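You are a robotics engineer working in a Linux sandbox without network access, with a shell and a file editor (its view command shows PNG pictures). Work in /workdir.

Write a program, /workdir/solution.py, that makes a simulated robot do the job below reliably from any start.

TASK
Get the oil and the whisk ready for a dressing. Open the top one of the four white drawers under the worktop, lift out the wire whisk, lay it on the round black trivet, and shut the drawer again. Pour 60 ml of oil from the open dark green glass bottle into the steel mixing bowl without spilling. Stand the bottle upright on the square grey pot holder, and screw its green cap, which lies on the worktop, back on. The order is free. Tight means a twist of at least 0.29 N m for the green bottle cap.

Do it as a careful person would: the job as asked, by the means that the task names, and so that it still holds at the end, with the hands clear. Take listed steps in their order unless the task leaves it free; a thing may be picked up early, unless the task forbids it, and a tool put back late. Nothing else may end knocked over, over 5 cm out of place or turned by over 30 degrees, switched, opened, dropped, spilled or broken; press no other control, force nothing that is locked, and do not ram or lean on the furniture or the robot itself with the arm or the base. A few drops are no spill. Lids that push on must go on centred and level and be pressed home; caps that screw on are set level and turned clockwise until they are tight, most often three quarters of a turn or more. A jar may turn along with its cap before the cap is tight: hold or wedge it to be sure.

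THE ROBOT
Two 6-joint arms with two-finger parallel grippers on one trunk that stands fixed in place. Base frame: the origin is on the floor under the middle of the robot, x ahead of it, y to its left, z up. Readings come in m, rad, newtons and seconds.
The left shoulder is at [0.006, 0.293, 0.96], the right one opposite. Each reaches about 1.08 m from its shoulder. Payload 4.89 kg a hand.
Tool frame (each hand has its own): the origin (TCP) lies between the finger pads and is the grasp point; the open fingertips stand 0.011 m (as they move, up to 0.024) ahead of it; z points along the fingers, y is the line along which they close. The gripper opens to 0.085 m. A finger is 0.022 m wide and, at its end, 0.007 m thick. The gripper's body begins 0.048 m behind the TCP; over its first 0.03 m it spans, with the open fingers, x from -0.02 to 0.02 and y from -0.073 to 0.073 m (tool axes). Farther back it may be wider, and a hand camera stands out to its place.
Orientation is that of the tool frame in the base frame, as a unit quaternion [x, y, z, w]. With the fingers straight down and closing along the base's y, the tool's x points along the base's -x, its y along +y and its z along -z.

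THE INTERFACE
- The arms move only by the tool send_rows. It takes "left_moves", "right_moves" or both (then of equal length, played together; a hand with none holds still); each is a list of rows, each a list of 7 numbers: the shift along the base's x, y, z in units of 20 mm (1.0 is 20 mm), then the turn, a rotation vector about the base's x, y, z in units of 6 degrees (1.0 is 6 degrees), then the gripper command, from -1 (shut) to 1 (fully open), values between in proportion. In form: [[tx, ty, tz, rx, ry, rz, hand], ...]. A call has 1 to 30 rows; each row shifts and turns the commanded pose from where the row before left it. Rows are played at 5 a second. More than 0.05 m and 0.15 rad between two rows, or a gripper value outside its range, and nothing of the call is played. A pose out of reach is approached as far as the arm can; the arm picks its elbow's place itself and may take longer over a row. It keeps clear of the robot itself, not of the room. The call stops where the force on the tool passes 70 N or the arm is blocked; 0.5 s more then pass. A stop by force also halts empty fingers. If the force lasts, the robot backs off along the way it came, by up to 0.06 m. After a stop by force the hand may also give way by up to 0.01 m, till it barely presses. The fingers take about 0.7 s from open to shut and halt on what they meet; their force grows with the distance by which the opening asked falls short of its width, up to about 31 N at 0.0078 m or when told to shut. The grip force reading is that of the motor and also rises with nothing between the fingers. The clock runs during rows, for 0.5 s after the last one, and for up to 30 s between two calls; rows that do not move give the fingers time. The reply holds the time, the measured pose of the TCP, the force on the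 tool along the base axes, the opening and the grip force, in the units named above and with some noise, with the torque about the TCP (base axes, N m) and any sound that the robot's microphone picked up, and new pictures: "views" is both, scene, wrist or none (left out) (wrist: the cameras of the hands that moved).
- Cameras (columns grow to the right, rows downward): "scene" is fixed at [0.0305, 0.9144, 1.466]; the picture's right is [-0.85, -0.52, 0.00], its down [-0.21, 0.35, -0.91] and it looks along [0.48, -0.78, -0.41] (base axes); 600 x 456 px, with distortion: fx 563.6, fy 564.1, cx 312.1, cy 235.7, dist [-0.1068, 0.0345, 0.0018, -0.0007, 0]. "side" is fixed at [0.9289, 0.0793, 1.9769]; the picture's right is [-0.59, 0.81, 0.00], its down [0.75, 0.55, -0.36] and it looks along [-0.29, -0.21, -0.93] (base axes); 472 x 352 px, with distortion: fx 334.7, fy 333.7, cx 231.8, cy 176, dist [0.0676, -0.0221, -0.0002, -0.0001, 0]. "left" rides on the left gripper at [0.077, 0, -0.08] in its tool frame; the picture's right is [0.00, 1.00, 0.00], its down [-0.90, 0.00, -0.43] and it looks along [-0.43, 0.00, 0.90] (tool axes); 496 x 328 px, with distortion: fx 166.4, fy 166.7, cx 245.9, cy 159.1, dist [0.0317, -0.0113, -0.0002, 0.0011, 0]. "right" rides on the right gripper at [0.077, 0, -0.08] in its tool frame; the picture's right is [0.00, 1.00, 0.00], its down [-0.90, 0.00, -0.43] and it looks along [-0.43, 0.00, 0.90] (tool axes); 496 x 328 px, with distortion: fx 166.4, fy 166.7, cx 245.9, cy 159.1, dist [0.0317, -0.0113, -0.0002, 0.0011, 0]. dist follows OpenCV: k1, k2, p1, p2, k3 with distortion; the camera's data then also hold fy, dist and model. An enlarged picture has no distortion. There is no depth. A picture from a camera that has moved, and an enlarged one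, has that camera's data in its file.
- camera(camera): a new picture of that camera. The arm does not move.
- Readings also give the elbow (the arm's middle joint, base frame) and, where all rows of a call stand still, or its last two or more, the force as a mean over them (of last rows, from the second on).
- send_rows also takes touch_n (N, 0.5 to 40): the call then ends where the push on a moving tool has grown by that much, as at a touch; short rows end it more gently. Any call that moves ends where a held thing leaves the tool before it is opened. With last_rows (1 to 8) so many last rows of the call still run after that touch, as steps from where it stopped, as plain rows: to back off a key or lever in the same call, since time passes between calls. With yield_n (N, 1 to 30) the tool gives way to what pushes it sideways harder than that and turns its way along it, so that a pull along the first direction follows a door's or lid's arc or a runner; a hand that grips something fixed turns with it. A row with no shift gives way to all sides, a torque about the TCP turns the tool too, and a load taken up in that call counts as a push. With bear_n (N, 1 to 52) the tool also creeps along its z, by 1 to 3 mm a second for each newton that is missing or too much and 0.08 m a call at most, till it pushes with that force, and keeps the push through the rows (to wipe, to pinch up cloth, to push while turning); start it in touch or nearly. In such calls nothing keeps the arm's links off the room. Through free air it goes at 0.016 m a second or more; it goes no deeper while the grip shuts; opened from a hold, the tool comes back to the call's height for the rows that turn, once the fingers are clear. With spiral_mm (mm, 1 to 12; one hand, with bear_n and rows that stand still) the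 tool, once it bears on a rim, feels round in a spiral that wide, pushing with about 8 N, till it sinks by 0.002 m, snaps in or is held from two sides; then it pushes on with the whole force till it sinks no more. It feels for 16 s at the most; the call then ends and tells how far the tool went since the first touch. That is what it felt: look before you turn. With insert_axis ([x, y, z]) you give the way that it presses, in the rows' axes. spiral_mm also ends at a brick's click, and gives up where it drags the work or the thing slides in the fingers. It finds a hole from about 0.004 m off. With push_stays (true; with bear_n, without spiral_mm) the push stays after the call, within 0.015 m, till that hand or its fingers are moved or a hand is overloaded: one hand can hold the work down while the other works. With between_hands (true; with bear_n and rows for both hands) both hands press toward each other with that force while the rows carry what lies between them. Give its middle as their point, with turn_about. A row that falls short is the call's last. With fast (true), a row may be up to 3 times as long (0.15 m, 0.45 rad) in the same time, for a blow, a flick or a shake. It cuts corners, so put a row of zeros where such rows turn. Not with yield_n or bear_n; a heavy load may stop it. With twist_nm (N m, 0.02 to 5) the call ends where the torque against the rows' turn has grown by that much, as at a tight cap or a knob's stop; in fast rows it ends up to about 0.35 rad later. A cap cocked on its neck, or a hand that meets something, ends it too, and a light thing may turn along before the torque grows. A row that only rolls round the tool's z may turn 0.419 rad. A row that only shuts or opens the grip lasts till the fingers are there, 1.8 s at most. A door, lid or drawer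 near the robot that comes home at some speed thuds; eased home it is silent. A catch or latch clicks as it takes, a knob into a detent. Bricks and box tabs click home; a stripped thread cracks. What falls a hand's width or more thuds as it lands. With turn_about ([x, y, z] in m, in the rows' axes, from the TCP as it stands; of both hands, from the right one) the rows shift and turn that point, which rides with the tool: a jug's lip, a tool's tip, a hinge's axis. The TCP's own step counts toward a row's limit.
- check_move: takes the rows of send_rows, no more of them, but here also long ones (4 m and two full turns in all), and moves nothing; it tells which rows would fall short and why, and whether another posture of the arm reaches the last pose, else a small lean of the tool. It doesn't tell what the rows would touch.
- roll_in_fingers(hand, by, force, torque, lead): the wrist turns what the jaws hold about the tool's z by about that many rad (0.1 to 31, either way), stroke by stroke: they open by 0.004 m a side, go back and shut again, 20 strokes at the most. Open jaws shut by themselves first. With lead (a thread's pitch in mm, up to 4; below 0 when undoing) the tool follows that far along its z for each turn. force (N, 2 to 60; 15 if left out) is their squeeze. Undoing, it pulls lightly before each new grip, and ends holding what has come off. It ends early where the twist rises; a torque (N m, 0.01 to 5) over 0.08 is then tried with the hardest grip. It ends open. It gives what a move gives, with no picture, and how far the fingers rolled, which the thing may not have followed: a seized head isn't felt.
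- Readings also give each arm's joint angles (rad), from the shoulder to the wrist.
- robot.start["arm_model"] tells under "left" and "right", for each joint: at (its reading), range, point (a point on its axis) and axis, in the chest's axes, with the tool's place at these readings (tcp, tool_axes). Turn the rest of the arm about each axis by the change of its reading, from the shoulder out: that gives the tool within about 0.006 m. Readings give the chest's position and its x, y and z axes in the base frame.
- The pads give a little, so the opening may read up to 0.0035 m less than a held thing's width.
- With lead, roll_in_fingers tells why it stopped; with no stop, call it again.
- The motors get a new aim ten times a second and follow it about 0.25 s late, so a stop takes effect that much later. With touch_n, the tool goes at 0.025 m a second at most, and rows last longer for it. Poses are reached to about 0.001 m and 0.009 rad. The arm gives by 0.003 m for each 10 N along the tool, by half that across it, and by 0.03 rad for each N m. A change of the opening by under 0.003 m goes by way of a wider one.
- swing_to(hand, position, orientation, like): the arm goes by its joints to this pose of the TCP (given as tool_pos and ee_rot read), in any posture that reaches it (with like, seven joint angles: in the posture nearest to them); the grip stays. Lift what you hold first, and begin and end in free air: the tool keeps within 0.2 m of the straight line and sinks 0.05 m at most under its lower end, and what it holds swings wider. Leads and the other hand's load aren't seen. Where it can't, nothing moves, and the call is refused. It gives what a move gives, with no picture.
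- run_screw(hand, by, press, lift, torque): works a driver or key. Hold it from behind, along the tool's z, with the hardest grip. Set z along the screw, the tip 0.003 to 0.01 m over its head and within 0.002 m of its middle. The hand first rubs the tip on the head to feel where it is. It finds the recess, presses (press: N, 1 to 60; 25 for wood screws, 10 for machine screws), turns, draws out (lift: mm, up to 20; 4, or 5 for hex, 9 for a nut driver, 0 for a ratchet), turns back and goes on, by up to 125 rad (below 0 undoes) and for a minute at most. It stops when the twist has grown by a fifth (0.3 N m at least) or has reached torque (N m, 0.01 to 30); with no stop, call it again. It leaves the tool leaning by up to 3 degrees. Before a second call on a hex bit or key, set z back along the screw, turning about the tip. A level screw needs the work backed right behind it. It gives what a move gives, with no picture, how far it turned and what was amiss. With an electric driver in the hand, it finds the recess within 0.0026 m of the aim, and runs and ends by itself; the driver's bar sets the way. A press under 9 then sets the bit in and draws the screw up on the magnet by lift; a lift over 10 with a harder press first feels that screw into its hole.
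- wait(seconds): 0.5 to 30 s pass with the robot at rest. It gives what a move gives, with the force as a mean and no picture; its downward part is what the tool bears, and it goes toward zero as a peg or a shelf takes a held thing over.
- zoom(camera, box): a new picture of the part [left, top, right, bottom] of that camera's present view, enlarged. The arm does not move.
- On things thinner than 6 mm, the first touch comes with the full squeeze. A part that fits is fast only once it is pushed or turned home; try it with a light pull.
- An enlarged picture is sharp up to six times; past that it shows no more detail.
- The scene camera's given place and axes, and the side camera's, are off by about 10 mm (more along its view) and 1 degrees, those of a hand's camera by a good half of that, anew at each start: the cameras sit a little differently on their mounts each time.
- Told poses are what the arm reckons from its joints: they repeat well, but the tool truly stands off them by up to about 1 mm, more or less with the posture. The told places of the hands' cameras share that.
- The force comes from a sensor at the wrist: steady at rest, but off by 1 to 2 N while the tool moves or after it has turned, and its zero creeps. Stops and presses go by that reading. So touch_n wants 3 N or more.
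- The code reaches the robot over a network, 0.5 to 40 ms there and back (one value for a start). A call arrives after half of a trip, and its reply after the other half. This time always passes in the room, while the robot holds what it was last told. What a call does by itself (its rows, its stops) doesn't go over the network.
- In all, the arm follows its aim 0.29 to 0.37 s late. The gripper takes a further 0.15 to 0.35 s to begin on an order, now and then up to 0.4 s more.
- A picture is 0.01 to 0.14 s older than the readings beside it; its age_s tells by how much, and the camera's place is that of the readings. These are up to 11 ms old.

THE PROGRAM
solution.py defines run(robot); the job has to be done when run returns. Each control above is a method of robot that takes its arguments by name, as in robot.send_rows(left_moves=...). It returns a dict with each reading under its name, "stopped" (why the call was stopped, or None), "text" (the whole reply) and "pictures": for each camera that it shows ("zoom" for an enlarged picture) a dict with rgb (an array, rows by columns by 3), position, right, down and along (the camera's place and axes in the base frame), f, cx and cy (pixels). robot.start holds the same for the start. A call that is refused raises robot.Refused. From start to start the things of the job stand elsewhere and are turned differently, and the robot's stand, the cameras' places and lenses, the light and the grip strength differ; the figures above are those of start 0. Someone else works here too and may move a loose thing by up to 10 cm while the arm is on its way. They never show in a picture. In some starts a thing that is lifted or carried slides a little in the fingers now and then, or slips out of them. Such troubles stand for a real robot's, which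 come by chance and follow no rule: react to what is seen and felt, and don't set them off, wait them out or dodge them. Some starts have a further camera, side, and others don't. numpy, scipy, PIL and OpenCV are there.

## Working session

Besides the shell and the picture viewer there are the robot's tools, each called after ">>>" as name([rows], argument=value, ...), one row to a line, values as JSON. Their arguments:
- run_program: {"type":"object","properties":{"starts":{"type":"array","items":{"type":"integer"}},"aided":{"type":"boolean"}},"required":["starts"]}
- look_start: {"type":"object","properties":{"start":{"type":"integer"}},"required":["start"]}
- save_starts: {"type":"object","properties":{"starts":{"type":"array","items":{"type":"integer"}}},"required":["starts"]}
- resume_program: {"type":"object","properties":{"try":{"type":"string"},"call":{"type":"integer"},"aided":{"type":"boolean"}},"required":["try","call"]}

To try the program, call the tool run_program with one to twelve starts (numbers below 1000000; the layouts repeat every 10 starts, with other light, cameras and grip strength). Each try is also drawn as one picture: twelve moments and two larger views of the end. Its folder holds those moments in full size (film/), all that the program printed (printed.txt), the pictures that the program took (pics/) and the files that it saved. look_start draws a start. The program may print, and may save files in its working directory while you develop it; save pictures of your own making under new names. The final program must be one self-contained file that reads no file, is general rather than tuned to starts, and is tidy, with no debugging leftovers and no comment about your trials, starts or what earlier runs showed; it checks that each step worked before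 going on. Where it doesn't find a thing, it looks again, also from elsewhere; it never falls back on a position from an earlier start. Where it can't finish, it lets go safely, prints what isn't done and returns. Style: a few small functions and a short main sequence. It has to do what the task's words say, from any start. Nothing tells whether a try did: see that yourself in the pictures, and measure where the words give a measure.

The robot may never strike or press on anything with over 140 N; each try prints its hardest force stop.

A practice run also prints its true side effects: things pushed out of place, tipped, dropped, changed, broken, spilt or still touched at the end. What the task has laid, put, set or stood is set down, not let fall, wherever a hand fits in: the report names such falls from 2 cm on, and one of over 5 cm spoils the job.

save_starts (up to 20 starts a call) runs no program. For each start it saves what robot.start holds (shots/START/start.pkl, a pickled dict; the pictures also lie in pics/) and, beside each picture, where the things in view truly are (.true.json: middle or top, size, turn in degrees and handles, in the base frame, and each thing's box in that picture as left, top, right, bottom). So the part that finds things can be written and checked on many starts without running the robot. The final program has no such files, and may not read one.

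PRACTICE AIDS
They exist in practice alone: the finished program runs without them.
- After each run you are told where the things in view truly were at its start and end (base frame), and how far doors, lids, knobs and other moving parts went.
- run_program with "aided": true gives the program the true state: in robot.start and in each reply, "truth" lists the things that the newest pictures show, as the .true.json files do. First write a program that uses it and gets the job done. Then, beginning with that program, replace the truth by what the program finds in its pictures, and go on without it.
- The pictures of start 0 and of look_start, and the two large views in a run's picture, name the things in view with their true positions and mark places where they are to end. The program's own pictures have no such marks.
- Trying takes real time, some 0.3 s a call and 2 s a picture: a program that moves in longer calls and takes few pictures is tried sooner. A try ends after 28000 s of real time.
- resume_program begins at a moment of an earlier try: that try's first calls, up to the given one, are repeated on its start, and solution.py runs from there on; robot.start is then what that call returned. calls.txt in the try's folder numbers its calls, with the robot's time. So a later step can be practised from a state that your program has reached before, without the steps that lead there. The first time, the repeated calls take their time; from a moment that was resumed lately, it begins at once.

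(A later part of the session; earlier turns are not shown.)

View /workdir/tmp/a.png

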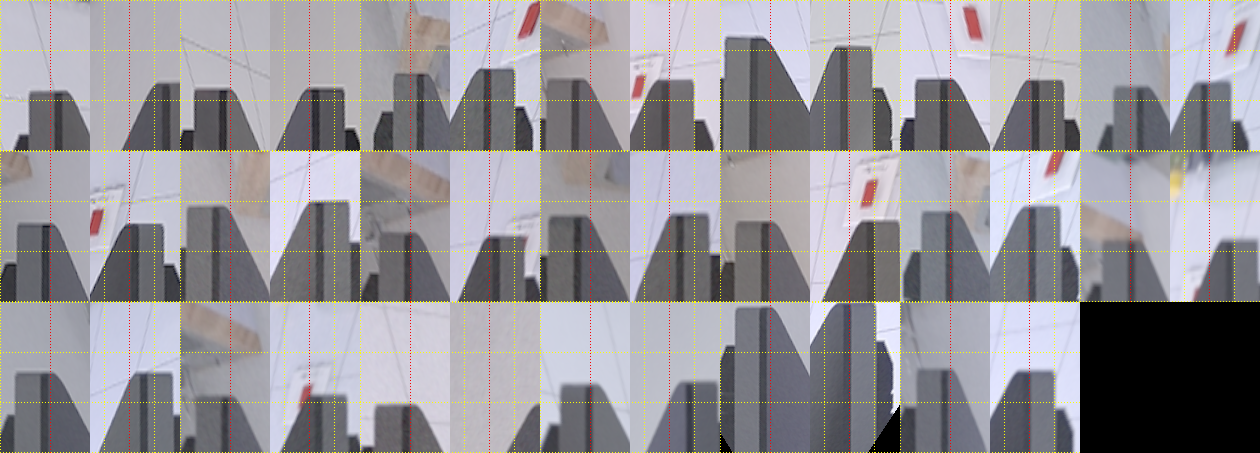

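```bash
cd /workdir/dev && ls -la && cat kin.py motion.py
```

```text
total 84
drwxr-xr-x 2 agent agent  4096 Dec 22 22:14 .
drwxr-xr-x 8 agent agent  4096 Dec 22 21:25 ..
-rw-r--r-- 1 agent agent  3426 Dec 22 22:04 bottle0.py
-rw-r--r-- 1 agent agent  2764 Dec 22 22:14 calib.py
-rw-r--r-- 1 agent agent  1440 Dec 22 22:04 dbg.py
-rw-r--r-- 1 agent agent  1015 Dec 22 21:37 drawer0.py
-rw-r--r-- 1 agent agent  1676 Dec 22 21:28 e1.py
-rw-r--r-- 1 agent agent  1757 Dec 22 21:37 e2.py
-rw-r--r-- 1 agent agent  1681 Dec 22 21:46 e3.py
-rw-r--r-- 1 agent agent  3018 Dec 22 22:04 e4.py
-rw-r--r-- 1 agent agent   774 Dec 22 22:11 e5.py
-rw-r--r-- 1 agent agent  3447 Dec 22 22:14 kin.py
-rwxr-xr-x 1 agent agent   231 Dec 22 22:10 lg
-rw-r--r-- 1 agent agent  1418 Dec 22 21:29 lib.py
-rw-r--r-- 1 agent agent  1870 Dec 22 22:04 mock.py
-rw-r--r-- 1 agent agent 10688 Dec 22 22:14 motion.py
-rw-r--r-- 1 agent agent    22 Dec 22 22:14 parts.txt
-rw-r--r-- 1 agent agent   990 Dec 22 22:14 t.py
-rw-r--r-- 1 agent agent  2279 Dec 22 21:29 view.py
from itertools import combinations, product

import cv2
import numpy as np
from scipy import ndimage, optimize
from scipy.spatial.distance import cdist
from scipy.spatial.transform import Rotation

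UP = np.array([0.0, 0.0, 1.0])
SHOULDER = np.array([0.06, -0.42, 0.96])
UPPER, FORE, SIDE, WRIST, TOOL = 0.425, 0.392, 0.134, 0.100, 0.242
Q_MIN = np.array([-2.9, -1.6, 0.2, 0.45, 0.25, -3.0])
Q_MAX = np.array([2.9, 1.9, 2.6, 4.0, 2.47, 3.0])


def unit(v):
    return np.asarray(v, float) / np.linalg.norm(v, axis=-1, keepdims=True)


def heading(angle):
    return np.array([np.cos(angle), np.sin(angle), 0.0])


def turn(axis, angle):
    return Rotation.from_rotvec(np.asarray(axis, float) * angle).as_matrix()


def pose(position, rotation=np.eye(3)):
    T = np.eye(4)
    T[:3, :3], T[:3, 3] = rotation, position
    return T


def tool_pose(position, azimuth, pitch):
    """The fingers point along the azimuth, pitched below the level, and close level; the camera is underneath."""
    z = heading(azimuth) * np.cos(pitch) - UP * np.sin(pitch)
    y = heading(azimuth + np.pi / 2)
    return pose(position, np.column_stack([np.cross(y, z), y, z]))


def mirrored(hand, T):
    M = np.diag([1.0, -1.0 if hand == "left" else 1.0, 1.0, 1.0])
    return M @ T @ M


def leeway(q):
    """How far postures are from a joint's end and from folding the hand into the upper arm."""
    return np.minimum(np.minimum(q - Q_MIN, Q_MAX - q).min(1), 1.1 - q[:, 2] + q[:, 3])


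def ik(hand, poses):
    T = mirrored(hand, np.asarray(poses).reshape(-1, 4, 4))
    x, z = T[:, :3, 0], T[:, :3, 2]
    W = T[:, :3, 3] - TOOL * z - SHOULDER
    with np.errstate(invalid="ignore"):
        q1 = np.arctan2(W[:, 1], W[:, 0]) - np.arcsin(SIDE / np.hypot(W[:, 0], W[:, 1]))
        out = np.column_stack([np.cos(q1), np.sin(q1), 0 * q1])
        q5 = np.arccos(np.sum(z * np.cross(UP, out), 1))
        bend = np.arctan2(-np.sum(z * out, 1), -z[:, 2])
        w = np.cos(bend)[:, None] * out - np.sin(bend)[:, None] * UP
        q6 = np.arctan2(np.sum(x * np.cross(w, z), 1), -np.sum(x * w, 1))
        r, h = np.sum((W - WRIST * w) * out, 1), (W - WRIST * w)[:, 2]
        q3 = np.arccos((r * r + h * h - UPPER ** 2 - FORE ** 2) / (2 * UPPER * FORE))
        q2 = np.arctan2(r, h) - np.arctan2(FORE * np.sin(q3), UPPER + FORE * np.cos(q3))
    q = np.column_stack([q1, q2, q3, q2 + q3 - bend, q5, q6])
    q[~(leeway(q) >= 0)] = np.nan
    return q


def fk(hand, q):
    """Tool poses, and the points along the arm from the shoulder to the wrist."""
    q1, q2, q3, q4, q5, q6 = np.atleast_2d(q).T[:, :, None]
    out = np.hstack([np.cos(q1), np.sin(q1), 0 * q1])
    side = np.cross(UP, out)
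    leaning = lambda a: np.sin(a) * out + np.cos(a) * UP
    elbow = SHOULDER + UPPER * leaning(q2)
    wrist = elbow + FORE * leaning(q2 + q3)
    w = leaning(q2 + q3 - q4 + np.pi / 2)
    z = side * np.cos(q5) - leaning(q2 + q3 - q4) * np.sin(q5)
    x = np.cross(w, z) * np.sin(q6) - w * np.cos(q6)
    knuckle = wrist + SIDE * side + WRIST * w
    T = np.tile(np.eye(4), (len(out), 1, 1))
    T[:, :3] = np.stack([x, np.cross(z, x), z, knuckle + TOOL * z], 2)
    links = np.stack([SHOULDER + 0.14 * side, elbow + 0.14 * side, elbow, wrist, wrist - 0.02 * side, wrist + SIDE * side,
                      wrist + SIDE * side - 0.02 * w, knuckle, knuckle - 0.02 * z, knuckle + 0.14 * z], 1)
    return mirrored(hand, T), links * [1, -1 if hand == "left" else 1, 1]


class Trouble(Exception):
    """A step cannot be finished."""


def moved(T, shift):
    return pose(T[:3, 3] + shift, T[:3, :3])


def turned(T, point, axis, angle):
    R = turn(axis, angle)
    return pose(point + R @ (T[:3, 3] - point), R @ T[:3, :3])


def backed(T, distance):
    return moved(T, -distance * T[:3, 2])


def line(*poses, step=0.01):
    """Poses along straight legs through the given ones."""
    path = [poses[0]]
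    for A, B in zip(poses, poses[1:]):
        shift, spin = difference(A, B)
        n = int(max(np.linalg.norm(shift) / step, np.linalg.norm(spin) / (3 * step))) + 1
        path += [pose(A[:3, 3] + k / n * shift, turn(spin, k / n) @ A[:3, :3]) for k in range(1, n + 1)]


def difference(A, B):
    return B[:3, 3] - A[:3, 3], Rotation.from_matrix(B[:3, :3] @ A[:3, :3].T).as_rotvec()


def block(frame, low, high, radius=0.0):
    """An obstacle: a box in a frame, its upright edges rounded off."""
    low, high = np.array(low, float), np.array(high, float)
    return frame @ pose((low + high) / 2), (high - low) / 2 - [radius, radius, 0], radius


def column(foot, radius, height):
    return block(pose(foot), [-radius, -radius, 0], [radius, radius, height], radius)


def distance_to(obstacle, points):
    frame, half, radius = obstacle
    d = np.abs((points - frame[:3, 3]) @ frame[:3, :3]) - half
    level = np.linalg.norm(np.maximum(d[..., :2], 0), axis=-1) + np.minimum(d[..., :2].max(-1), 0) - radius
    return np.hypot(np.maximum(level, 0), np.maximum(d[..., 2], 0)) + np.minimum(np.maximum(level, d[..., 2]), 0)


CAMERA = np.array([0.077, 0.0, -0.08])
LINKS = [(0, 1, 8, 0.06), (1, 2, 3, 0.062), (2, 3, 9, 0.045), (4, 5, 4, 0.048), (6, 7, 3, 0.048), (8, 9, 5, 0.045)]
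HAND_BALLS = np.array([[0, 0, -0.075, 0.032], [0.085, 0, -0.092, 0.026]]
                      + [[0, s * y, z, r] for s in (-1, 1) for y, z, r in [(0.05, -0.065, 0.024), (0.052, -0.03, 0.014), (0.046, -0.002, 0.012)]])


class Arm:
    def __init__(self, cell, hand):
        self.cell, self.hand = cell, hand
        self.opening = 0.085
        self.load = np.zeros((0, 4))
        self.home = self.pose

    def read(self, name):
        return np.array(self.cell.state[f"{self.hand}_{name}"])

    @property
    def pose(self):
        return fk(self.hand, self.joints)[0][0] @ np.diag([1, 1, 1, 0.0]) + pose(self.read("tool_pos"), np.zeros((3, 3)))

    @property
    def joints(self):
        return np.delete(self.read("joint angles"), 2)

    @property
    def other(self):
        return next(arm for arm in self.cell.arms if arm is not self)

    def balls(self, q, load=None, opening=None):
        T, links = fk(self.hand, q)
        tool = np.vstack([HAND_BALLS, self.load if load is None else load])
        tool[:len(HAND_BALLS), 1] *= 0.4 + 0.6 * (self.opening if opening is None else opening) / 0.085
        centres = [np.linspace(links[:, a], links[:, b], n, axis=1) for a, b, n, _ in LINKS]
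        centres.append(T[:, None, :3, 3] + np.einsum("nij,kj->nki", T[:, :3, :3], tool[:, :3]))
        return np.concatenate(centres, 1), np.concatenate([[r] * n for _, _, n, r in LINKS] + [tool[:, 3]])

    def clearances(self, q, ignore=(), other=None, **shape):
        """For each posture the gap to the room, and to the other arm in the given posture."""
        centres, radii = self.balls(q, **shape)
        gaps = [distance_to(o, centres) - radii for name, o in self.cell.obstacles.items() if name not in ignore]
        if other is not None:
            theirs, sizes = self.other.balls(other)
            gaps.append((cdist(centres.reshape(-1, 3), theirs[0]) - sizes - 0.01).min(1).reshape(len(centres), -1) - radii)
        return np.min(gaps, (0, 2))

    def ease(self, poses, **options):
        """How comfortably the arm passes through the poses, in metres to spare; below zero where it can't."""
        q = ik(self.hand, poses)
        if np.isnan(q).any() or np.abs(np.diff(q, axis=0)).max(initial=0) > 1.2:
            return -1.0
        return min(self.clearances(q, **options).min(), 0.005 + 0.1 * leeway(q).min())

    def rows(self, path, speed):
        """Rows along a path of poses, which gather speed and lose it gently."""
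        steps = np.array([np.concatenate(difference(A, B)) for A, B in zip(path, path[1:])])
        length = np.maximum(np.linalg.norm(steps[:, :3], axis=1), np.linalg.norm(steps[:, 3:], axis=1) / 3)
        along = np.concatenate([[0], np.cumsum(length + 1e-9)])
        n = int(along[-1] / (0.2 * speed)) + 2
        pace = np.minimum(np.minimum(np.arange(1, n + 1), np.arange(n, 0, -1)), 2)
        stops = [path[0]]
        for s in np.interp(np.cumsum(pace) / pace.sum() * along[-1], along, np.arange(len(path))):
            k = min(int(s), len(steps) - 1)
            stops.append(pose(path[k][:3, 3] + (s - k) * steps[k, :3], turn(steps[k, 3:], s - k) @ path[k][:3, :3]))
        return [self.row(*difference(A, B)) for A, B in zip(stops, stops[1:])]

    def row(self, shift=(0, 0, 0), spin=(0, 0, 0)):
        return [*(np.array(shift) / 0.02).tolist(), *(np.degrees(spin) / 6).tolist(), float(self.opening / 0.0425 - 1)]

    def play(self, rows, **options):
        for k in range(0, len(rows), 30):
            reply = self.cell.call("send_rows", **{self.hand + "_moves": rows[k:k + 30]}, **options)
            if reply["stopped"]:
                break
        return reply["stopped"]

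    def move(self, *poses, speed=0.15, **options):
        return self.play(self.rows(line(self.pose, *poses), speed), **options)

    def grip(self, opening):
        self.opening = opening
        self.play([self.row()])
        return float(self.read("width"))

    def route(self, goal, upright=False):
        """A path of poses to the goal that keeps off the room and the other arm, or None."""
        start, end = self.joints, ik(self.hand, goal)[0]
        if np.isnan(end).any():
            return None
        gaps = lambda q: self.clearances(q, other=self.other.joints)
        first, last = gaps(np.array([start, end])) - 0.002
        if last < -0.01:
            return None
        rng = np.random.default_rng(0)
        for spread in np.linspace(0, 1, 400):
            if upright:
                path = self.upright_path(goal, rng, spread)
                q = ik(self.hand, path)
            else:
                vias = np.linspace(start, end, 4)[1:3] + spread ** 0.5 * (rng.normal(size=6) + 0.5 * rng.normal(size=(2, 6))) * [0.6, 0.5, 0.5, 0.5, 0.3, 0]
                corners = np.vstack([start, np.clip(vias, Q_MIN, Q_MAX), end])
                q = np.vstack([np.linspace(a, b, int(np.abs(b - a).max() / 0.04) + 2) for a, b in zip(corners, corners[1:])])
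                path = fk(self.hand, q)[0]
            if np.isnan(q).any() or np.abs(np.diff(q, axis=0)).max() > 0.5:
                continue
            needed = np.minimum(first + 0.03 * np.abs(q - start).max(1), last + 0.03 * np.abs(q - end).max(1))
            if np.all(gaps(q) >= np.minimum(needed, 0.04 - 0.025 * spread)):
                return [self.pose, *path[1:-1], goal]
        return None

    def upright_path(self, goal, rng, spread):
        """Round the shoulder to the goal, turning about the vertical only."""
        base = mirrored(self.hand, pose(SHOULDER))[:3, 3]
        polar = lambda p: np.array([np.hypot(*(p - base)[:2]), np.arctan2(p[1] - base[1], p[0] - base[0]), p[2] - base[2]])
        a, b = polar(self.pose[:3, 3]), polar(goal[:3, 3])
        R = self.pose[:3, :3]
        spin = Rotation.from_matrix(turn(UP, a[1] - b[1]) @ goal[:3, :3] @ R.T).as_rotvec()
        bulge = spread ** 0.5 * np.array([0.2 * rng.normal(), 0.2 * rng.normal(), 0.3 * rng.random()])
        path = []
        for s in np.linspace(0, 1, 40):
            r, angle, z = a + s * (b - a) + np.sin(np.pi * s) * bulge
            path.append(pose(base + r * heading(angle) + z * UP, turn(UP, angle - a[1]) @ turn(spin, s) @ R))

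    def go(self, goal, speed=0.24, upright=False):
        path = self.route(goal, upright)
        if path is None:
            raise Trouble(f"the {self.hand} arm finds no clear way")
        return self.play(self.rows(path, speed))

    def go_to_one_of(self, goals, costs=0.0):
        """Go to the nearest of the poses that is clear of everything."""
        q = ik(self.hand, goals)
        costs = costs + np.linalg.norm((q - self.joints) * [1, 1, 0.7, 0.5, 0.5, 0.4], axis=1)
        order = np.argsort(costs)[:np.isfinite(costs).sum()]
        if len(order):
            order = order[self.clearances(q[order], other=self.other.joints) > 0.025]
        for k in order[:6]:
            path = self.route(goals[k])
            if path is not None:
                return self.play(self.rows(path, 0.24))
        raise Trouble(f"the {self.hand} arm has no clear place to go")

    def face(self, target, distances, elevations, azimuths=range(-180, 180, 20), rolls=(0, -45, 45, -90, 90)):
        """Bring the target into the part of the picture that the fingers leave free; the first values are the best."""
        goals, costs = [], []
        for (i, distance), (j, elevation), azimuth, roll in product(enumerate(distances), enumerate(elevations), azimuths, rolls):
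            T = tool_pose([0, 0, 0], np.radians(azimuth), np.radians(elevation + 8))
            sight = heading(np.radians(azimuth)) * np.cos(np.radians(elevation)) - UP * np.sin(np.radians(elevation))
            goals.append(turned(moved(T, target - distance * sight - T[:3, :3] @ CAMERA), target, sight, np.radians(roll)))
            costs.append(0.6 * (i + j))
        self.go_to_one_of(np.array(goals), np.array(costs))

    def park(self):
        self.go(mirrored(self.hand, tool_pose([0.36, -0.42, 1.36], 0, np.pi / 2)))


class Cell:
    def __init__(self, robot):
        self.robot, self.state = robot, dict(robot.start)
        self.arms = [Arm(self, "left"), Arm(self, "right")]
        self.obstacles = {"trunk": block(np.eye(4), [-0.15, -0.57, 0.72], [0.172, 0.57, 0.812]), "mast": column([-0.1, 0, 0], 0.04, 2.0)}

    def call(self, control, **arguments):
        reply = getattr(self.robot, control)(**arguments)
        self.state.update(reply)
        return reply

    def furnish(self, F):
        self.front = F
        self.obstacles.update(worktop=block(F, [0.012, -0.27, 0.83], [0.8, 1.2, 0.87]),
                              cupboards=block(F, [0.03, -0.27, 0], [0.8, 1.2, 0.86]),
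                              cooker=block(F, [0.1, -0.9, 0], [0.8, -0.28, 1.0]),
                              wall=block(F, [0.8, -2, 0], [1, 2, 3]),
                              side_wall=block(F, [-2, 1.17, 0], [1, 1.4, 3]))
```

```bash
cd /workdir/dev && cat view.py calib.py dbg.py lib.py mock.py lg parts.txt
```

```text
class View:
    """A picture with its camera model; the mount is the camera's true pose in its given frame."""

    def __init__(self, picture, mount=np.eye(4)):
        self.rgb = np.asarray(picture["rgb"], np.float32)
        axes = Rotation.from_matrix(np.column_stack([picture[k] for k in ("right", "down", "along")])).as_matrix()
        self.given = pose(picture["position"], axes)
        self.frame = self.given @ mount
        self.eye = self.frame[:3, 3]
        self.focal = np.array([picture["f"], picture.get("fy", picture["f"])])
        self.middle = np.array([picture["cx"], picture["cy"]])
        self.dist = np.array(picture.get("dist", np.zeros(5)), float)

    def pixels(self, points):
        local = (np.asarray(points) - self.eye) @ self.frame[:3, :3]
        x, y = np.moveaxis(local[..., :2] / np.maximum(local[..., 2:], 1e-3), -1, 0)
        k1, k2, p1, p2, k3 = self.dist
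        r2 = np.minimum(x * x + y * y, 3.5)
        gain = 1 + r2 * (k1 + r2 * (k2 + r2 * k3)) + np.clip(2 * (p1 * y + p2 * x), -0.1, 0.1)
        return np.stack([x * gain + p2 * r2, y * gain + p1 * r2], -1) * self.focal + self.middle

    def rays(self, pixels):
        flat = ((np.asarray(pixels, float) - self.middle) / self.focal).reshape(-1, 1, 2)
        flat = cv2.undistortPoints(flat, np.eye(3), self.dist)[:, 0]
        return unit(np.column_stack([flat, np.ones(len(flat))])) @ self.frame[:3, :3].T

    def on_level(self, pixels, height):
        rays = self.rays(pixels)
        return self.eye + rays * (height - self.eye[2]) / rays[:, 2:]

    def sample(self, points, image=None):
        """The picture's values at points in the room; NaN outside it."""
        at = self.pixels(points)
        image = self.rgb if image is None else image
        planes = [ndimage.map_coordinates(p, [at[..., 1], at[..., 0]], order=1, cval=np.nan) for p in np.moveaxis(np.atleast_3d(image), 2, 0)]
        return np.stack(planes, -1) if image.ndim == 3 else planes[0]


def grid(origin, first, second, step):
    """Points on a plane: each of the two directions comes as (vector, from, to)."""
    a, b = (np.arange(low, high + 1e-9, step)[:, None] * np.asarray(vector, float) for vector, low, high in (first, second))
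    return np.asarray(origin) + a[:, None] + b[None]


def level_grid(middle, height, reach, step):
    return grid([middle[0], middle[1], height], ([1, 0, 0], -reach, reach), ([0, 1, 0], -reach, reach), step)


def blur(image, sigma):
    return cv2.GaussianBlur(np.asarray(image, np.float32), (0, 0), sigma)


def brightness(view):
    return np.log(view.rgb.mean(2) + 10)


def common_rays(first, second, middle):
    """Pairs of rays, each in its camera's frame, to features on the worktop that both pictures show."""
    points = level_grid(middle, 0.88, 0.55, 0.003)
    maps, seen = [], True
    for view in (first, second):
        flat = view.sample(points, brightness(view))
        seen = seen & np.isfinite(flat) & (view.pixels(points)[..., 1] < view.middle[1] + 20)
        flat = np.nan_to_num(flat, nan=4.0)
        detail = blur(flat, 1) - blur(flat, 6)
        maps.append(np.clip(128 + 60 * detail / np.sqrt(blur(detail ** 2, 8) + 0.003), 0, 255).astype(np.uint8))
    corners = cv2.goodFeaturesToTrack(maps[0], 300, 0.03, 5, mask=cv2.erode(seen.astype(np.uint8), np.ones((15, 15))), blockSize=7)
    if corners is None:
        return np.zeros((2, 0, 3))
    there, found, _ = cv2.calcOpticalFlowPyrLK(*maps, corners, None, winSize=(13, 13), maxLevel=3)
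    patch = lambda image, at: cv2.getRectSubPix(image, (13, 13), at[0].tolist())
    alike = np.array([ok[0] and cv2.matchTemplate(patch(maps[0], a), patch(maps[1], b), cv2.TM_CCOEFF_NORMED)[0, 0] > 0.85
                      for a, b, ok in zip(corners, there, found)], bool)
    return np.array([unit(points[0, 0] + 0.003 * at[alike, 0] @ [[0, 1, 0], [1, 0, 0]] - view.eye) @ view.frame[:3, :3]
                     for at, view in ((corners, first), (there, second))])


def solve_mount(pictures, middle):
    """The camera's offset on its mount, such that the rays to a feature from different poses meet."""
    mount = lambda x: pose(0.005 * x[:3], turn(x[3:], 0.008))
    x = np.zeros(6)
    for _ in range(2):
        pairs = [(a.given, b.given, common_rays(a, b, middle)) for a, b in combinations([View(p, mount(x)) for p in pictures], 2)]

        def misses(x):
            out = [0.5 * x]
            for A, B, (rays_a, rays_b) in pairs:
                A, B = A @ mount(x), B @ mount(x)
                base, a, b = unit(B[:3, 3] - A[:3, 3]), rays_a @ A[:3, :3].T, rays_b @ B[:3, :3].T
                spread = np.hypot(np.linalg.norm(np.cross(a, base), axis=1), np.linalg.norm(np.cross(b, base), axis=1))
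                out.append(np.cross(a, b) @ base / spread / 0.0012)
            return np.concatenate(out)

        for loss in ("soft_l1", "cauchy"):
            x = optimize.least_squares(misses, x, loss=loss).x
    solve_mount.info = [len(p[2][0]) for p in pairs], np.median(np.abs(misses(x))).round(2)
    return mount(x)


import pickle, json, time
_logf=open('log.txt','w')
def log(*a,**k): print(*a,file=_logf,flush=True)
np.set_printoptions(precision=4,suppress=True,linewidth=170)
_call = Cell.call
LOG = []
def _logged(self, control, **a):
    t = time.time()
    r = _call(self, control, **a)
    LOG.append(1)
    if r.get('pictures'):
        pickle.dump({'pictures': r['pictures'], 'args': a, 'state': {k: v for k, v in self.state.items() if k != 'pictures'}}, open(f'call{len(LOG):03d}.pkl', 'wb'))
    if control in ('zoom', 'camera'):
        log(f'#{len(LOG)}', control, a.get('camera'), np.round(a.get('box', [])))
        return r
    h = self.last = a.get('hand') or ('left' if 'left_moves' in a else 'right' if 'right_moves' in a else getattr(self,'last','left'))
    extra = [l for l in r['text'].split('\n') if not l.startswith(('time_s', 'left_', 'right_', 'chest', 'left joints', 'right joints'))]
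    log(f'#{len(LOG)}', r.get('time_s'), control[:4], h[0], len(a.get(h + '_moves', [])), *[r.get(f'{h}_{k}') for k in ('tool_pos', 'force', 'wrist_torque', 'width')], r['stopped'] or '', *extra, flush=True)
    return r
Cell.call = _logged
TRUTH = {}
def truth(cell):
    for t in cell.state.get('truth', []): TRUTH[t['name']] = t
    return TRUTH
def true_front(T):
    d = T['top worktop drawer']; a = -unit(d['axis']); h = np.array(d['handles'][0]) + a * d['now']
    return pose(h * [1, 1, 0], np.column_stack([a, np.cross(UP, a), UP]))
import os,pickle,glob,sys,json
from PIL import Image
for _f in open('/workdir/dev/parts.txt').read().split():
    exec(compile(open(f'/workdir/dev/{_f}.py').read(),_f+'.py','exec'))
from mock import load
np.set_printoptions(precision=4,suppress=True,linewidth=170)
def true_front(T):
    d = T['top worktop drawer']; a = -unit(d['axis']); h = np.array(d['handles'][0]) + a * d['now']
    return pose(h * [1, 1, 0], np.column_stack([a, np.cross(UP, a), UP]))
def calls(run): return [pickle.load(open(f,'rb')) for f in sorted(glob.glob(f'/workdir/runs/{run}*/call*.pkl'))]
def call(run,n): return pickle.load(open(glob.glob(f'/workdir/runs/{run}*/call{n:03d}.pkl')[0],'rb'))
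def pic(c): return list(c['pictures'].values())[0]
def save(ims,cols=None,name='a',gamma=1,scale=1):
    ims=[np.nan_to_num(np.atleast_3d(i))*np.ones(3) for i in ims]; cols=cols or len(ims)
    h=max(i.shape[0] for i in ims); w=max(i.shape[1] for i in ims)
    M=np.zeros((h*((len(ims)+cols-1)//cols),w*cols,3))
    for k,i in enumerate(ims): M[k//cols*h:k//cols*h+i.shape[0],k%cols*w:k%cols*w+i.shape[1]]=i
    M=(np.clip(M/255,0,1)**gamma*255).astype('uint8')
    if scale!=1: M=cv2.resize(M,None,fx=scale,fy=scale,interpolation=cv2.INTER_AREA if scale<1 else cv2.INTER_CUBIC)
    Image.fromarray(M).save(f'/workdir/tmp/{name}.png')
def ruled(im,n):
    im=np.nan_to_num(im).copy(); im[::n,::3]=[255,255,0]; im[::3,::n]=[255,255,0]; return im
import pickle, json, sys, runpy, os
import numpy as np
from scipy.spatial.transform import Rotation
def load(i):
    s=pickle.load(open(f'/workdir/shots/{i}/start.pkl','rb'))
    T={}
    for c in s['pictures']:
        for t in json.load(open(f'/workdir/shots/{i}/pics/000_{c}.true.json'))['things']: T[t['name']]=t
    d=T['top worktop drawer']; a=-np.array(d['axis'])/np.linalg.norm(d['axis']); T['green bottle cap']=dict(name='green bottle cap',centre=np.array(d['handles'][0])+0.078*a+0.257*np.cross([0,0,1],a)+[0,0,.119])
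    s['truth']=list(T.values())
    return s,T
class Mock:
    class Refused(Exception): pass
    def __init__(self,S,i):
        self.S=S; self.start,self.T=load(i); self.s={k:v for k,v in self.start.items() if k!='pictures'}; self.s['text']=''
        self.P={h:S['pose'](self.s[h+'_tool_pos'],Rotation.from_quat(self.s[h+'_ee_rot']).as_matrix()) for h in ('left','right')}
    def send_rows(self,**a):
        for h in ('left','right'):
            for r in a.get(h+'_moves',[]):
                r=np.array(r); assert np.linalg.norm(r[:3])<=2.5 and np.linalg.norm(r[3:6])*6<=np.degrees(0.42), r
                P=self.P[h]=self.S['pose'](self.P[h][:3,3]+r[:3]*.02,Rotation.from_rotvec(np.radians(r[3:6]*6)).as_matrix()@self.P[h][:3,:3])
                self.s['time_s']=round(self.s['time_s']+0.2,1)
            if h+'_moves' in a:
                q=self.S['ik'](h,P)[0]; self.s[h+'_joint angles']=np.insert(q,2,0); self.s[h+'_tool_pos']=P[:3,3].round(4); self.s[h+'_ee_rot']=Rotation.from_matrix(P[:3,:3]).as_quat()
        self.s['time_s']+=0.5
        return dict(self.s)
    def camera(self,**a): return dict(stopped=None,text='',pictures={})
    zoom=camera
    def wait(self,**a): return dict(self.s)
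if __name__=='__main__':
    os.chdir('/workdir/tmp'); S=runpy.run_path('/workdir/solution.py'); S['run'](Mock(S,int(sys.argv[1])))
#!/bin/bash
# lg run from to
grep -v "zoom\|camera" /workdir/runs/$1/log.txt | sed "s/'size': [^]]*], //g; s/'name': //g; s/'//g; s/, / /g" | awk -v a=${2:-0} -v b=${3:-9999} '/^#/{n=substr($1,2)+0} n>=a&&n<=b' | cut -c1-${4:-220}
kin motion view calib
```

```bash
cd /workdir/dev && cat drawer0.py bottle0.py e2.py e3.py e4.py
```

```text
def handle_pose(F, out, pitch, skew, side):
    at = F[:3, 3] - out * F[:3, 0] + 0.762 * UP
    G = tool_pose(at, np.arctan2(F[1, 0], F[0, 0]), pitch)
    G = turned(G, at, G[:3, 0], skew)
    return turned(G, at, G[:3, 2], side * np.pi / 2)

def drawer_plan(cell):
    F=cell.front
    for out in np.arange(0.45,0.2,-0.02):
        if distance_to(cell.obstacles['trunk'],np.array([(F@[-out+.03,u,0.78,1])[:3] for u in (-.25,.25)])).min()<0.015: continue
        res=[]
        for arm,p0,p1,skew,side in product(cell.arms,np.radians([20,30,40]),np.radians([20,30,40,50]),np.radians([-45,-30,-15,0,15,30,45]),[-1,1]):
            if p1<p0: continue
            A,B=handle_pose(F,0,p0,skew,side),handle_pose(F,out,p1,skew,side)
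            e=arm.ease(line(backed(A,0.05),A,B,backed(B,0.04),step=0.05),ignore=['cupboards'],other=arm.other.joints,opening=0.045)
            if e>0.005: res.append((min(e,0.01)-0.003*abs(skew)-0.003*(p1-p0),arm,out,p0,p1,skew,side))
        if res: return max(res,key=lambda r:r[0])


BOTTLE_BALLS = np.array([[0, 0, z, r] for z, r in [(0.036, 0.042), (0.075, 0.042), (0.115, 0.042), (0.155, 0.042), (0.19, 0.042), (0.245, 0.018), (0.278, 0.018)]])
def bottle_grip(pitch=0.35): return tool_pose([-0.005, 0, 0.125], 0, pitch)
def standing(foot, azimuth): return pose(foot, turn(UP, azimuth))
def carried(grip, balls):
    return np.column_stack([(balls[:, :3] - grip[:3, 3]) @ grip[:3, :3], balls[:, 3]])
def tilted(bowl, towards, twist, tilt, short=0.02):
    pivot = bowl - (0.11 + short) * heading(towards) + (0.168 + 0.15 * max(0, 1 - (tilt / 1.3) ** 2)) * UP
    R = turn(heading(towards + np.pi / 2), tilt) @ turn(UP, towards + twist)
    return pose(pivot - 0.182 * R[:, 2], R)
def pour_plans(arm, bowl, grip):
    res=[]
    for towards,twist in product(np.radians(range(-180,180,10)),np.radians([-105,-90,-75,-60,-45,-30,30,45,60,75,90,105])):
        e=arm.ease([tilted(bowl,towards,twist,t)@grip for t in np.linspace(0,1.8,8)],ignore=['bottle'],load=carried(grip,BOTTLE_BALLS))
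        if e>0.004: res.append((min(e,0.012)+0.004*abs(np.sin(twist))+0.003*min(0.8,ik(arm.hand,[tilted(bowl,towards,twist,t)@grip for t in np.linspace(0,1.8,8)])[:,2].min()),towards,twist))
    return sorted(res,reverse=True)
def pick_plans(arm, foot, azimuths, grip):
    res=[]
    for a in azimuths:
        G=standing(foot,a)@grip
        e=arm.ease([moved(G,-0.09*heading(a)),G,moved(G,0.12*UP)],ignore=['bottle'])
        if e>0.004: res.append((e,a))
    return sorted(res,reverse=True)
def setup(cell,T):
    F=true_front(T); cell.furnish(F)
    foot=lambda n:np.array([*T[n]['centre'][:2],0.87])
    cell.obstacles['bottle']=column(foot('olive oil bottle'),0.045,0.295)
    cell.obstacles['bowl']=column(foot('steel mixing bowl'),0.11,0.105)
    cell.obstacles['dishes']=block(F,[0.26,-0.27,0.87],[0.8,0.06,0.955])
    cell.obstacles['jars']=block(F,[0.56,-0.27,0.87],[0.8,0.08,1.06])
    cell.obstacles['flat']=block(F,[0.26,0,0.87],[0.8,1.2,0.905])
    return F,foot('olive oil bottle'),np.radians(T['olive oil bottle']['yaw']),foot('steel mixing bowl'),foot('pot holder')+0.012*UP
def zoom_on(cell, cam, point, radius):
    if cam in ('left','right'):
        arm=cell.arms[cam=='right']; v=View(cell.robot.start['pictures'][cam]); 
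        v.frame=arm.pose@np.linalg.inv(arm.home)@v.given; v.eye=v.frame[:3,3]
    else: v=View(cell.robot.start['pictures'][cam])
    px=v.pixels(point+radius*np.vstack([v.frame[:3,:3].T,-v.frame[:3,:3].T]))
    H,W=v.rgb.shape[:2]
    lo=np.clip(px.min(0),0,[W-9,H-9]);hi=np.clip(px.max(0),lo+8,[W,H])
    return cell.call('zoom',camera=cam,box=[int(x) for x in (*lo,*hi)])
def cap_pose(base, azimuth, pitch):
    return backed(tool_pose(base+0.012*UP,azimuth,pitch), 0.021-(0.009-0.011*np.cos(pitch))/np.sin(pitch))
def cap_plans(cell, spot):
    res=[]; g=bottle_grip()
    for arm in cell.arms:
        holds=pick_plans(arm.other,spot,np.radians(range(-180,180,10)),g)
        for pitch,mid in product(np.radians([90,80,70,60]),np.radians(range(-180,180,10))):
            poses=[cap_pose(spot+0.31*UP,mid+d,pitch) for d in np.radians([50,25,0,-25,-50])]
            if arm.ease(poses,ignore=['bottle'])<0.012: continue
            for e,b in holds:
                e2=arm.ease(poses,ignore=['bottle'],other=ik(arm.other.hand,standing(spot,b)@g))
                res.append((min(e,0.03)+min(e2,0.03)+0.03*pitch,arm,pitch,mid,b))
    return sorted(res,key=lambda r:-r[0])
def run(robot):
    cell=Cell(robot); T=truth(cell); F=true_front(T); cell.furnish(F)
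    cell.obstacles['bottle']=column(np.array(T['olive oil bottle']['centre'])-0.146*UP,0.045,0.295)
    cell.obstacles['bowl']=column(np.array(T['steel mixing bowl']['centre'])-0.052*UP,0.11,0.105)
    L,R=cell.arms
    az=np.arctan2(F[1,0],F[0,0]); a=F[:3,0]; h=F[:3,3]+0.762*UP
    P=np.array(T['pot holder']['centre'])
    for arm in (L,R):
        arm.go(mirrored(arm.hand,tool_pose([0.42,-0.3,1.38],0.3,np.radians(50)))); cell.call('camera',camera=arm.hand)
        cell.call('zoom',camera=arm.hand,box=[130,140,370,298])
    for arm in (L,R):
        for roll,d,e in ((-80,[0.35,0.45,0.55],[65,55,45]),(80,[0.4,0.5,0.6],[35,45,55])):
            arm.face(P,d,e,rolls=[roll]); cell.call('camera',camera=arm.hand); cell.call('wait',seconds=0.5); cell.call('camera',camera=arm.hand)
        arm.park()
    e,arm,out,p0,p1,skew,side=drawer_plan(cell)
    log(e,arm.hand,out,p0,p1,skew,side)
    arm.opening=0.045
    A,B=handle_pose(F,0,p0,skew,side),handle_pose(F,out,p1,skew,side)
    arm.go(backed(A,0.1)); cell.call('camera',camera=arm.hand)
    arm.move(A,speed=0.08); cell.call('camera',camera=arm.hand)
    arm.grip(0)
    arm.move(moved(A,-0.03*a),speed=0.03)
    arm.move(B,speed=0.07)
    cell.call('camera',camera='scene')
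    arm.grip(0.045); arm.move(backed(arm.pose,0.04))
    cell.obstacles['drawer']=block(F,[-out+0.02,-0.25,0.69],[0.1,0.25,0.825])
    arm.park()
    arm.opening=0.085
    if abs(az)<0.1: arm=R
    arm.face(h-0.13*a-0.03*UP,[0.36,0.42,0.5],[65,75,55],azimuths=np.degrees(az)+np.arange(-40,41,20)); cell.call('camera',camera=arm.hand)
    for k,v in truth(cell).items(): log(v)
    cell.call('zoom',camera=arm.hand,box=[100,0,400,198])
def run(robot):
    cell=Cell(robot); T=truth(cell); F,foot,yaw,bowl,mat=setup(cell,T)
    g=bottle_grip()
    for arm in cell.arms:
        pk=pick_plans(arm,foot,yaw+np.arange(-2,2)*np.pi/2,g); pp=pour_plans(arm,bowl,g)
        if pk and pp: break
    w=arm.other; w.park()
    a=pk[0][1]; G=standing(foot,a)@g
    arm.go(moved(G,-0.12*heading(a))); cell.call('camera',camera=arm.hand)
    T=truth(cell); log(T['olive oil bottle'],foot)
    arm.move(G,speed=0.08); cell.call('camera',camera=arm.hand)
    arm.grip(0); cell.call('wait',seconds=1)
    del cell.obstacles['bottle']; arm.load=carried(g,BOTTLE_BALLS)
    arm.move(moved(G,0.12*UP),speed=0.08); cell.call('wait',seconds=1); cell.call('camera',camera=arm.hand)
    log(truth(cell)['olive oil bottle'])
    _,towards,twist=pp[0]
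    P=lambda t:tilted(bowl,towards,twist,np.radians(t))@g
    arm.go(P(0),speed=0.12,upright=True)
    w.face(bowl,[0.45,0.55,0.65,0.75,0.9],[62,55,50,45,40],azimuths=range(-90,91,8),rolls=[0,-45,45])
    def shots():
        zoom_on(cell,w.hand,bowl+0.04*UP,0.12); log(truth(cell)['steel mixing bowl'])
        if 'side' in robot.start['pictures']: zoom_on(cell,'side',bowl+0.04*UP,0.13)
        zoom_on(cell,w.hand,arm.pose[:3,3],0.17); log(truth(cell)['olive oil bottle'])
    shots(); zoom_on(cell,'scene',arm.pose[:3,3],0.17)
    arm.move(*[P(t) for t in range(10,71,10)],speed=0.12)
    for t in [70,74,78,80,82,84,85,86,87,88,89,90,91,92,93,94]:
        arm.move(P(t),speed=0.05); log('tilt',t); shots()
    arm.move(*[P(t) for t in range(80,-1,-10)],speed=0.12); cell.call('wait',seconds=1)
    shots(); zoom_on(cell,'scene',arm.pose[:3,3],0.17); cell.call('camera',camera=arm.hand)
def run(robot):
    cell=Cell(robot); T=truth(cell); F,foot,yaw,bowl,mat=setup(cell,T)
    g=bottle_grip()
    for arm in cell.arms:
        pk=pick_plans(arm,foot,yaw+np.arange(-2,2)*np.pi/2,g)
        if pk: break
    w=arm.other; w.park()
    a=pk[0][1]; G=standing(foot,a)@g
    arm.go(moved(G,-0.12*heading(a)))
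    arm.move(G,speed=0.08)
    arm.grip(0)
    del cell.obstacles['bottle']; arm.load=carried(g,BOTTLE_BALLS)
    arm.move(moved(G,0.08*UP),speed=0.08)
    for _,C,pitch,mid,b in cap_plans(cell,mat):
        pl=pick_plans(arm,mat,b+np.arange(4)*np.pi/2 if C is arm else [b],g)
        if pl: break
    log(C.hand,np.degrees([pitch,mid,b,pl[0][1]]))
    a=pl[0][1]; G=standing(mat,a)@g
    arm.go(moved(G,0.05*UP),speed=0.12,upright=True)
    arm.move(moved(G,0.012*UP),speed=0.06)
    arm.move(moved(G,-0.01*UP),speed=0.012,touch_n=5); cell.call('wait',seconds=0.5)
    arm.load=np.zeros((0,4)); cell.obstacles['bottle']=column(mat,0.045,0.295)
    H=C.other
    arm.grip(0.085); arm.move(moved(G,-0.08*heading(a))); arm.park()
    C.face((F@[0.078,0.257,0.87,1])[:3],[0.25,0.3,0.4],[70,60]); cell.call('camera',camera=C.hand)
    cap=np.array([*truth(cell)['green bottle cap']['centre'][:2],0.87])
    goals=np.array([cap_pose(cap+0.05*UP,a,pitch) for a in np.radians(range(-180,180,10))])
    goals=np.array([G for G in goals if C.ease([moved(G,-0.05*UP)],other=H.joints,ignore=['worktop','cupboards'],opening=0.06)>0.015])
    C.opening=0.06
    C.go_to_one_of(goals); cell.call('camera',camera=C.hand)
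    C.move(moved(C.pose,-0.05*UP),speed=0.06); C.grip(0); cell.call('camera',camera=C.hand)
    C.move(moved(C.pose,0.05*UP)); cell.call('camera',camera=C.hand); log(truth(cell)['green bottle cap'])
    C.park(); G=standing(mat,b)@g
    H.go(moved(G,-0.08*heading(b))); H.move(G,speed=0.08); H.grip(0)
    top=mat+0.292*UP; a=mid+np.radians(50)
    C.go(cap_pose(top+0.025*UP,a,pitch)); cell.call('camera',camera=C.hand); T=truth(cell); log(T['green bottle cap'],T['olive oil bottle'])
    top=np.array(T['olive oil bottle']['centre'])+0.146*UP
    C.move(cap_pose(top+0.008*UP,a,pitch),speed=0.03); cell.call('camera',camera=C.hand); zoom_on(cell,C.hand,top,0.035); zoom_on(cell,'scene',top,0.05)
    C.move(cap_pose(top-0.025*UP,a,pitch),speed=0.01,touch_n=5); zoom_on(cell,'scene',top,0.05); zoom_on(cell,C.hand,top,0.035); log(truth(cell)['green bottle cap'])
    for k in range(8):
        cell.call('wait',seconds=0.5); t0=C.read('wrist_torque')[2]; P0=C.pose
        for j in range(1,11):
            C.move(moved(turned(P0,top,UP,-np.radians(10*j)),-0.0001*j*UP),speed=0.15)
            if C.read('wrist_torque')[2]-t0>0.75: break
        zoom_on(cell,'scene',top,0.05); T=truth(cell); log(T['green bottle cap'],T['olive oil bottle']['yaw'])
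        C.grip(0.05)
        if j<10: break
        C.move(turned(C.pose,top,UP,np.radians(50)),turned(C.pose,top,UP,np.radians(100)),speed=0.24); C.grip(0)
    C.move(moved(C.pose,0.04*UP)); H.grip(0.085); H.move(moved(H.pose,-0.1*heading(b)))
```

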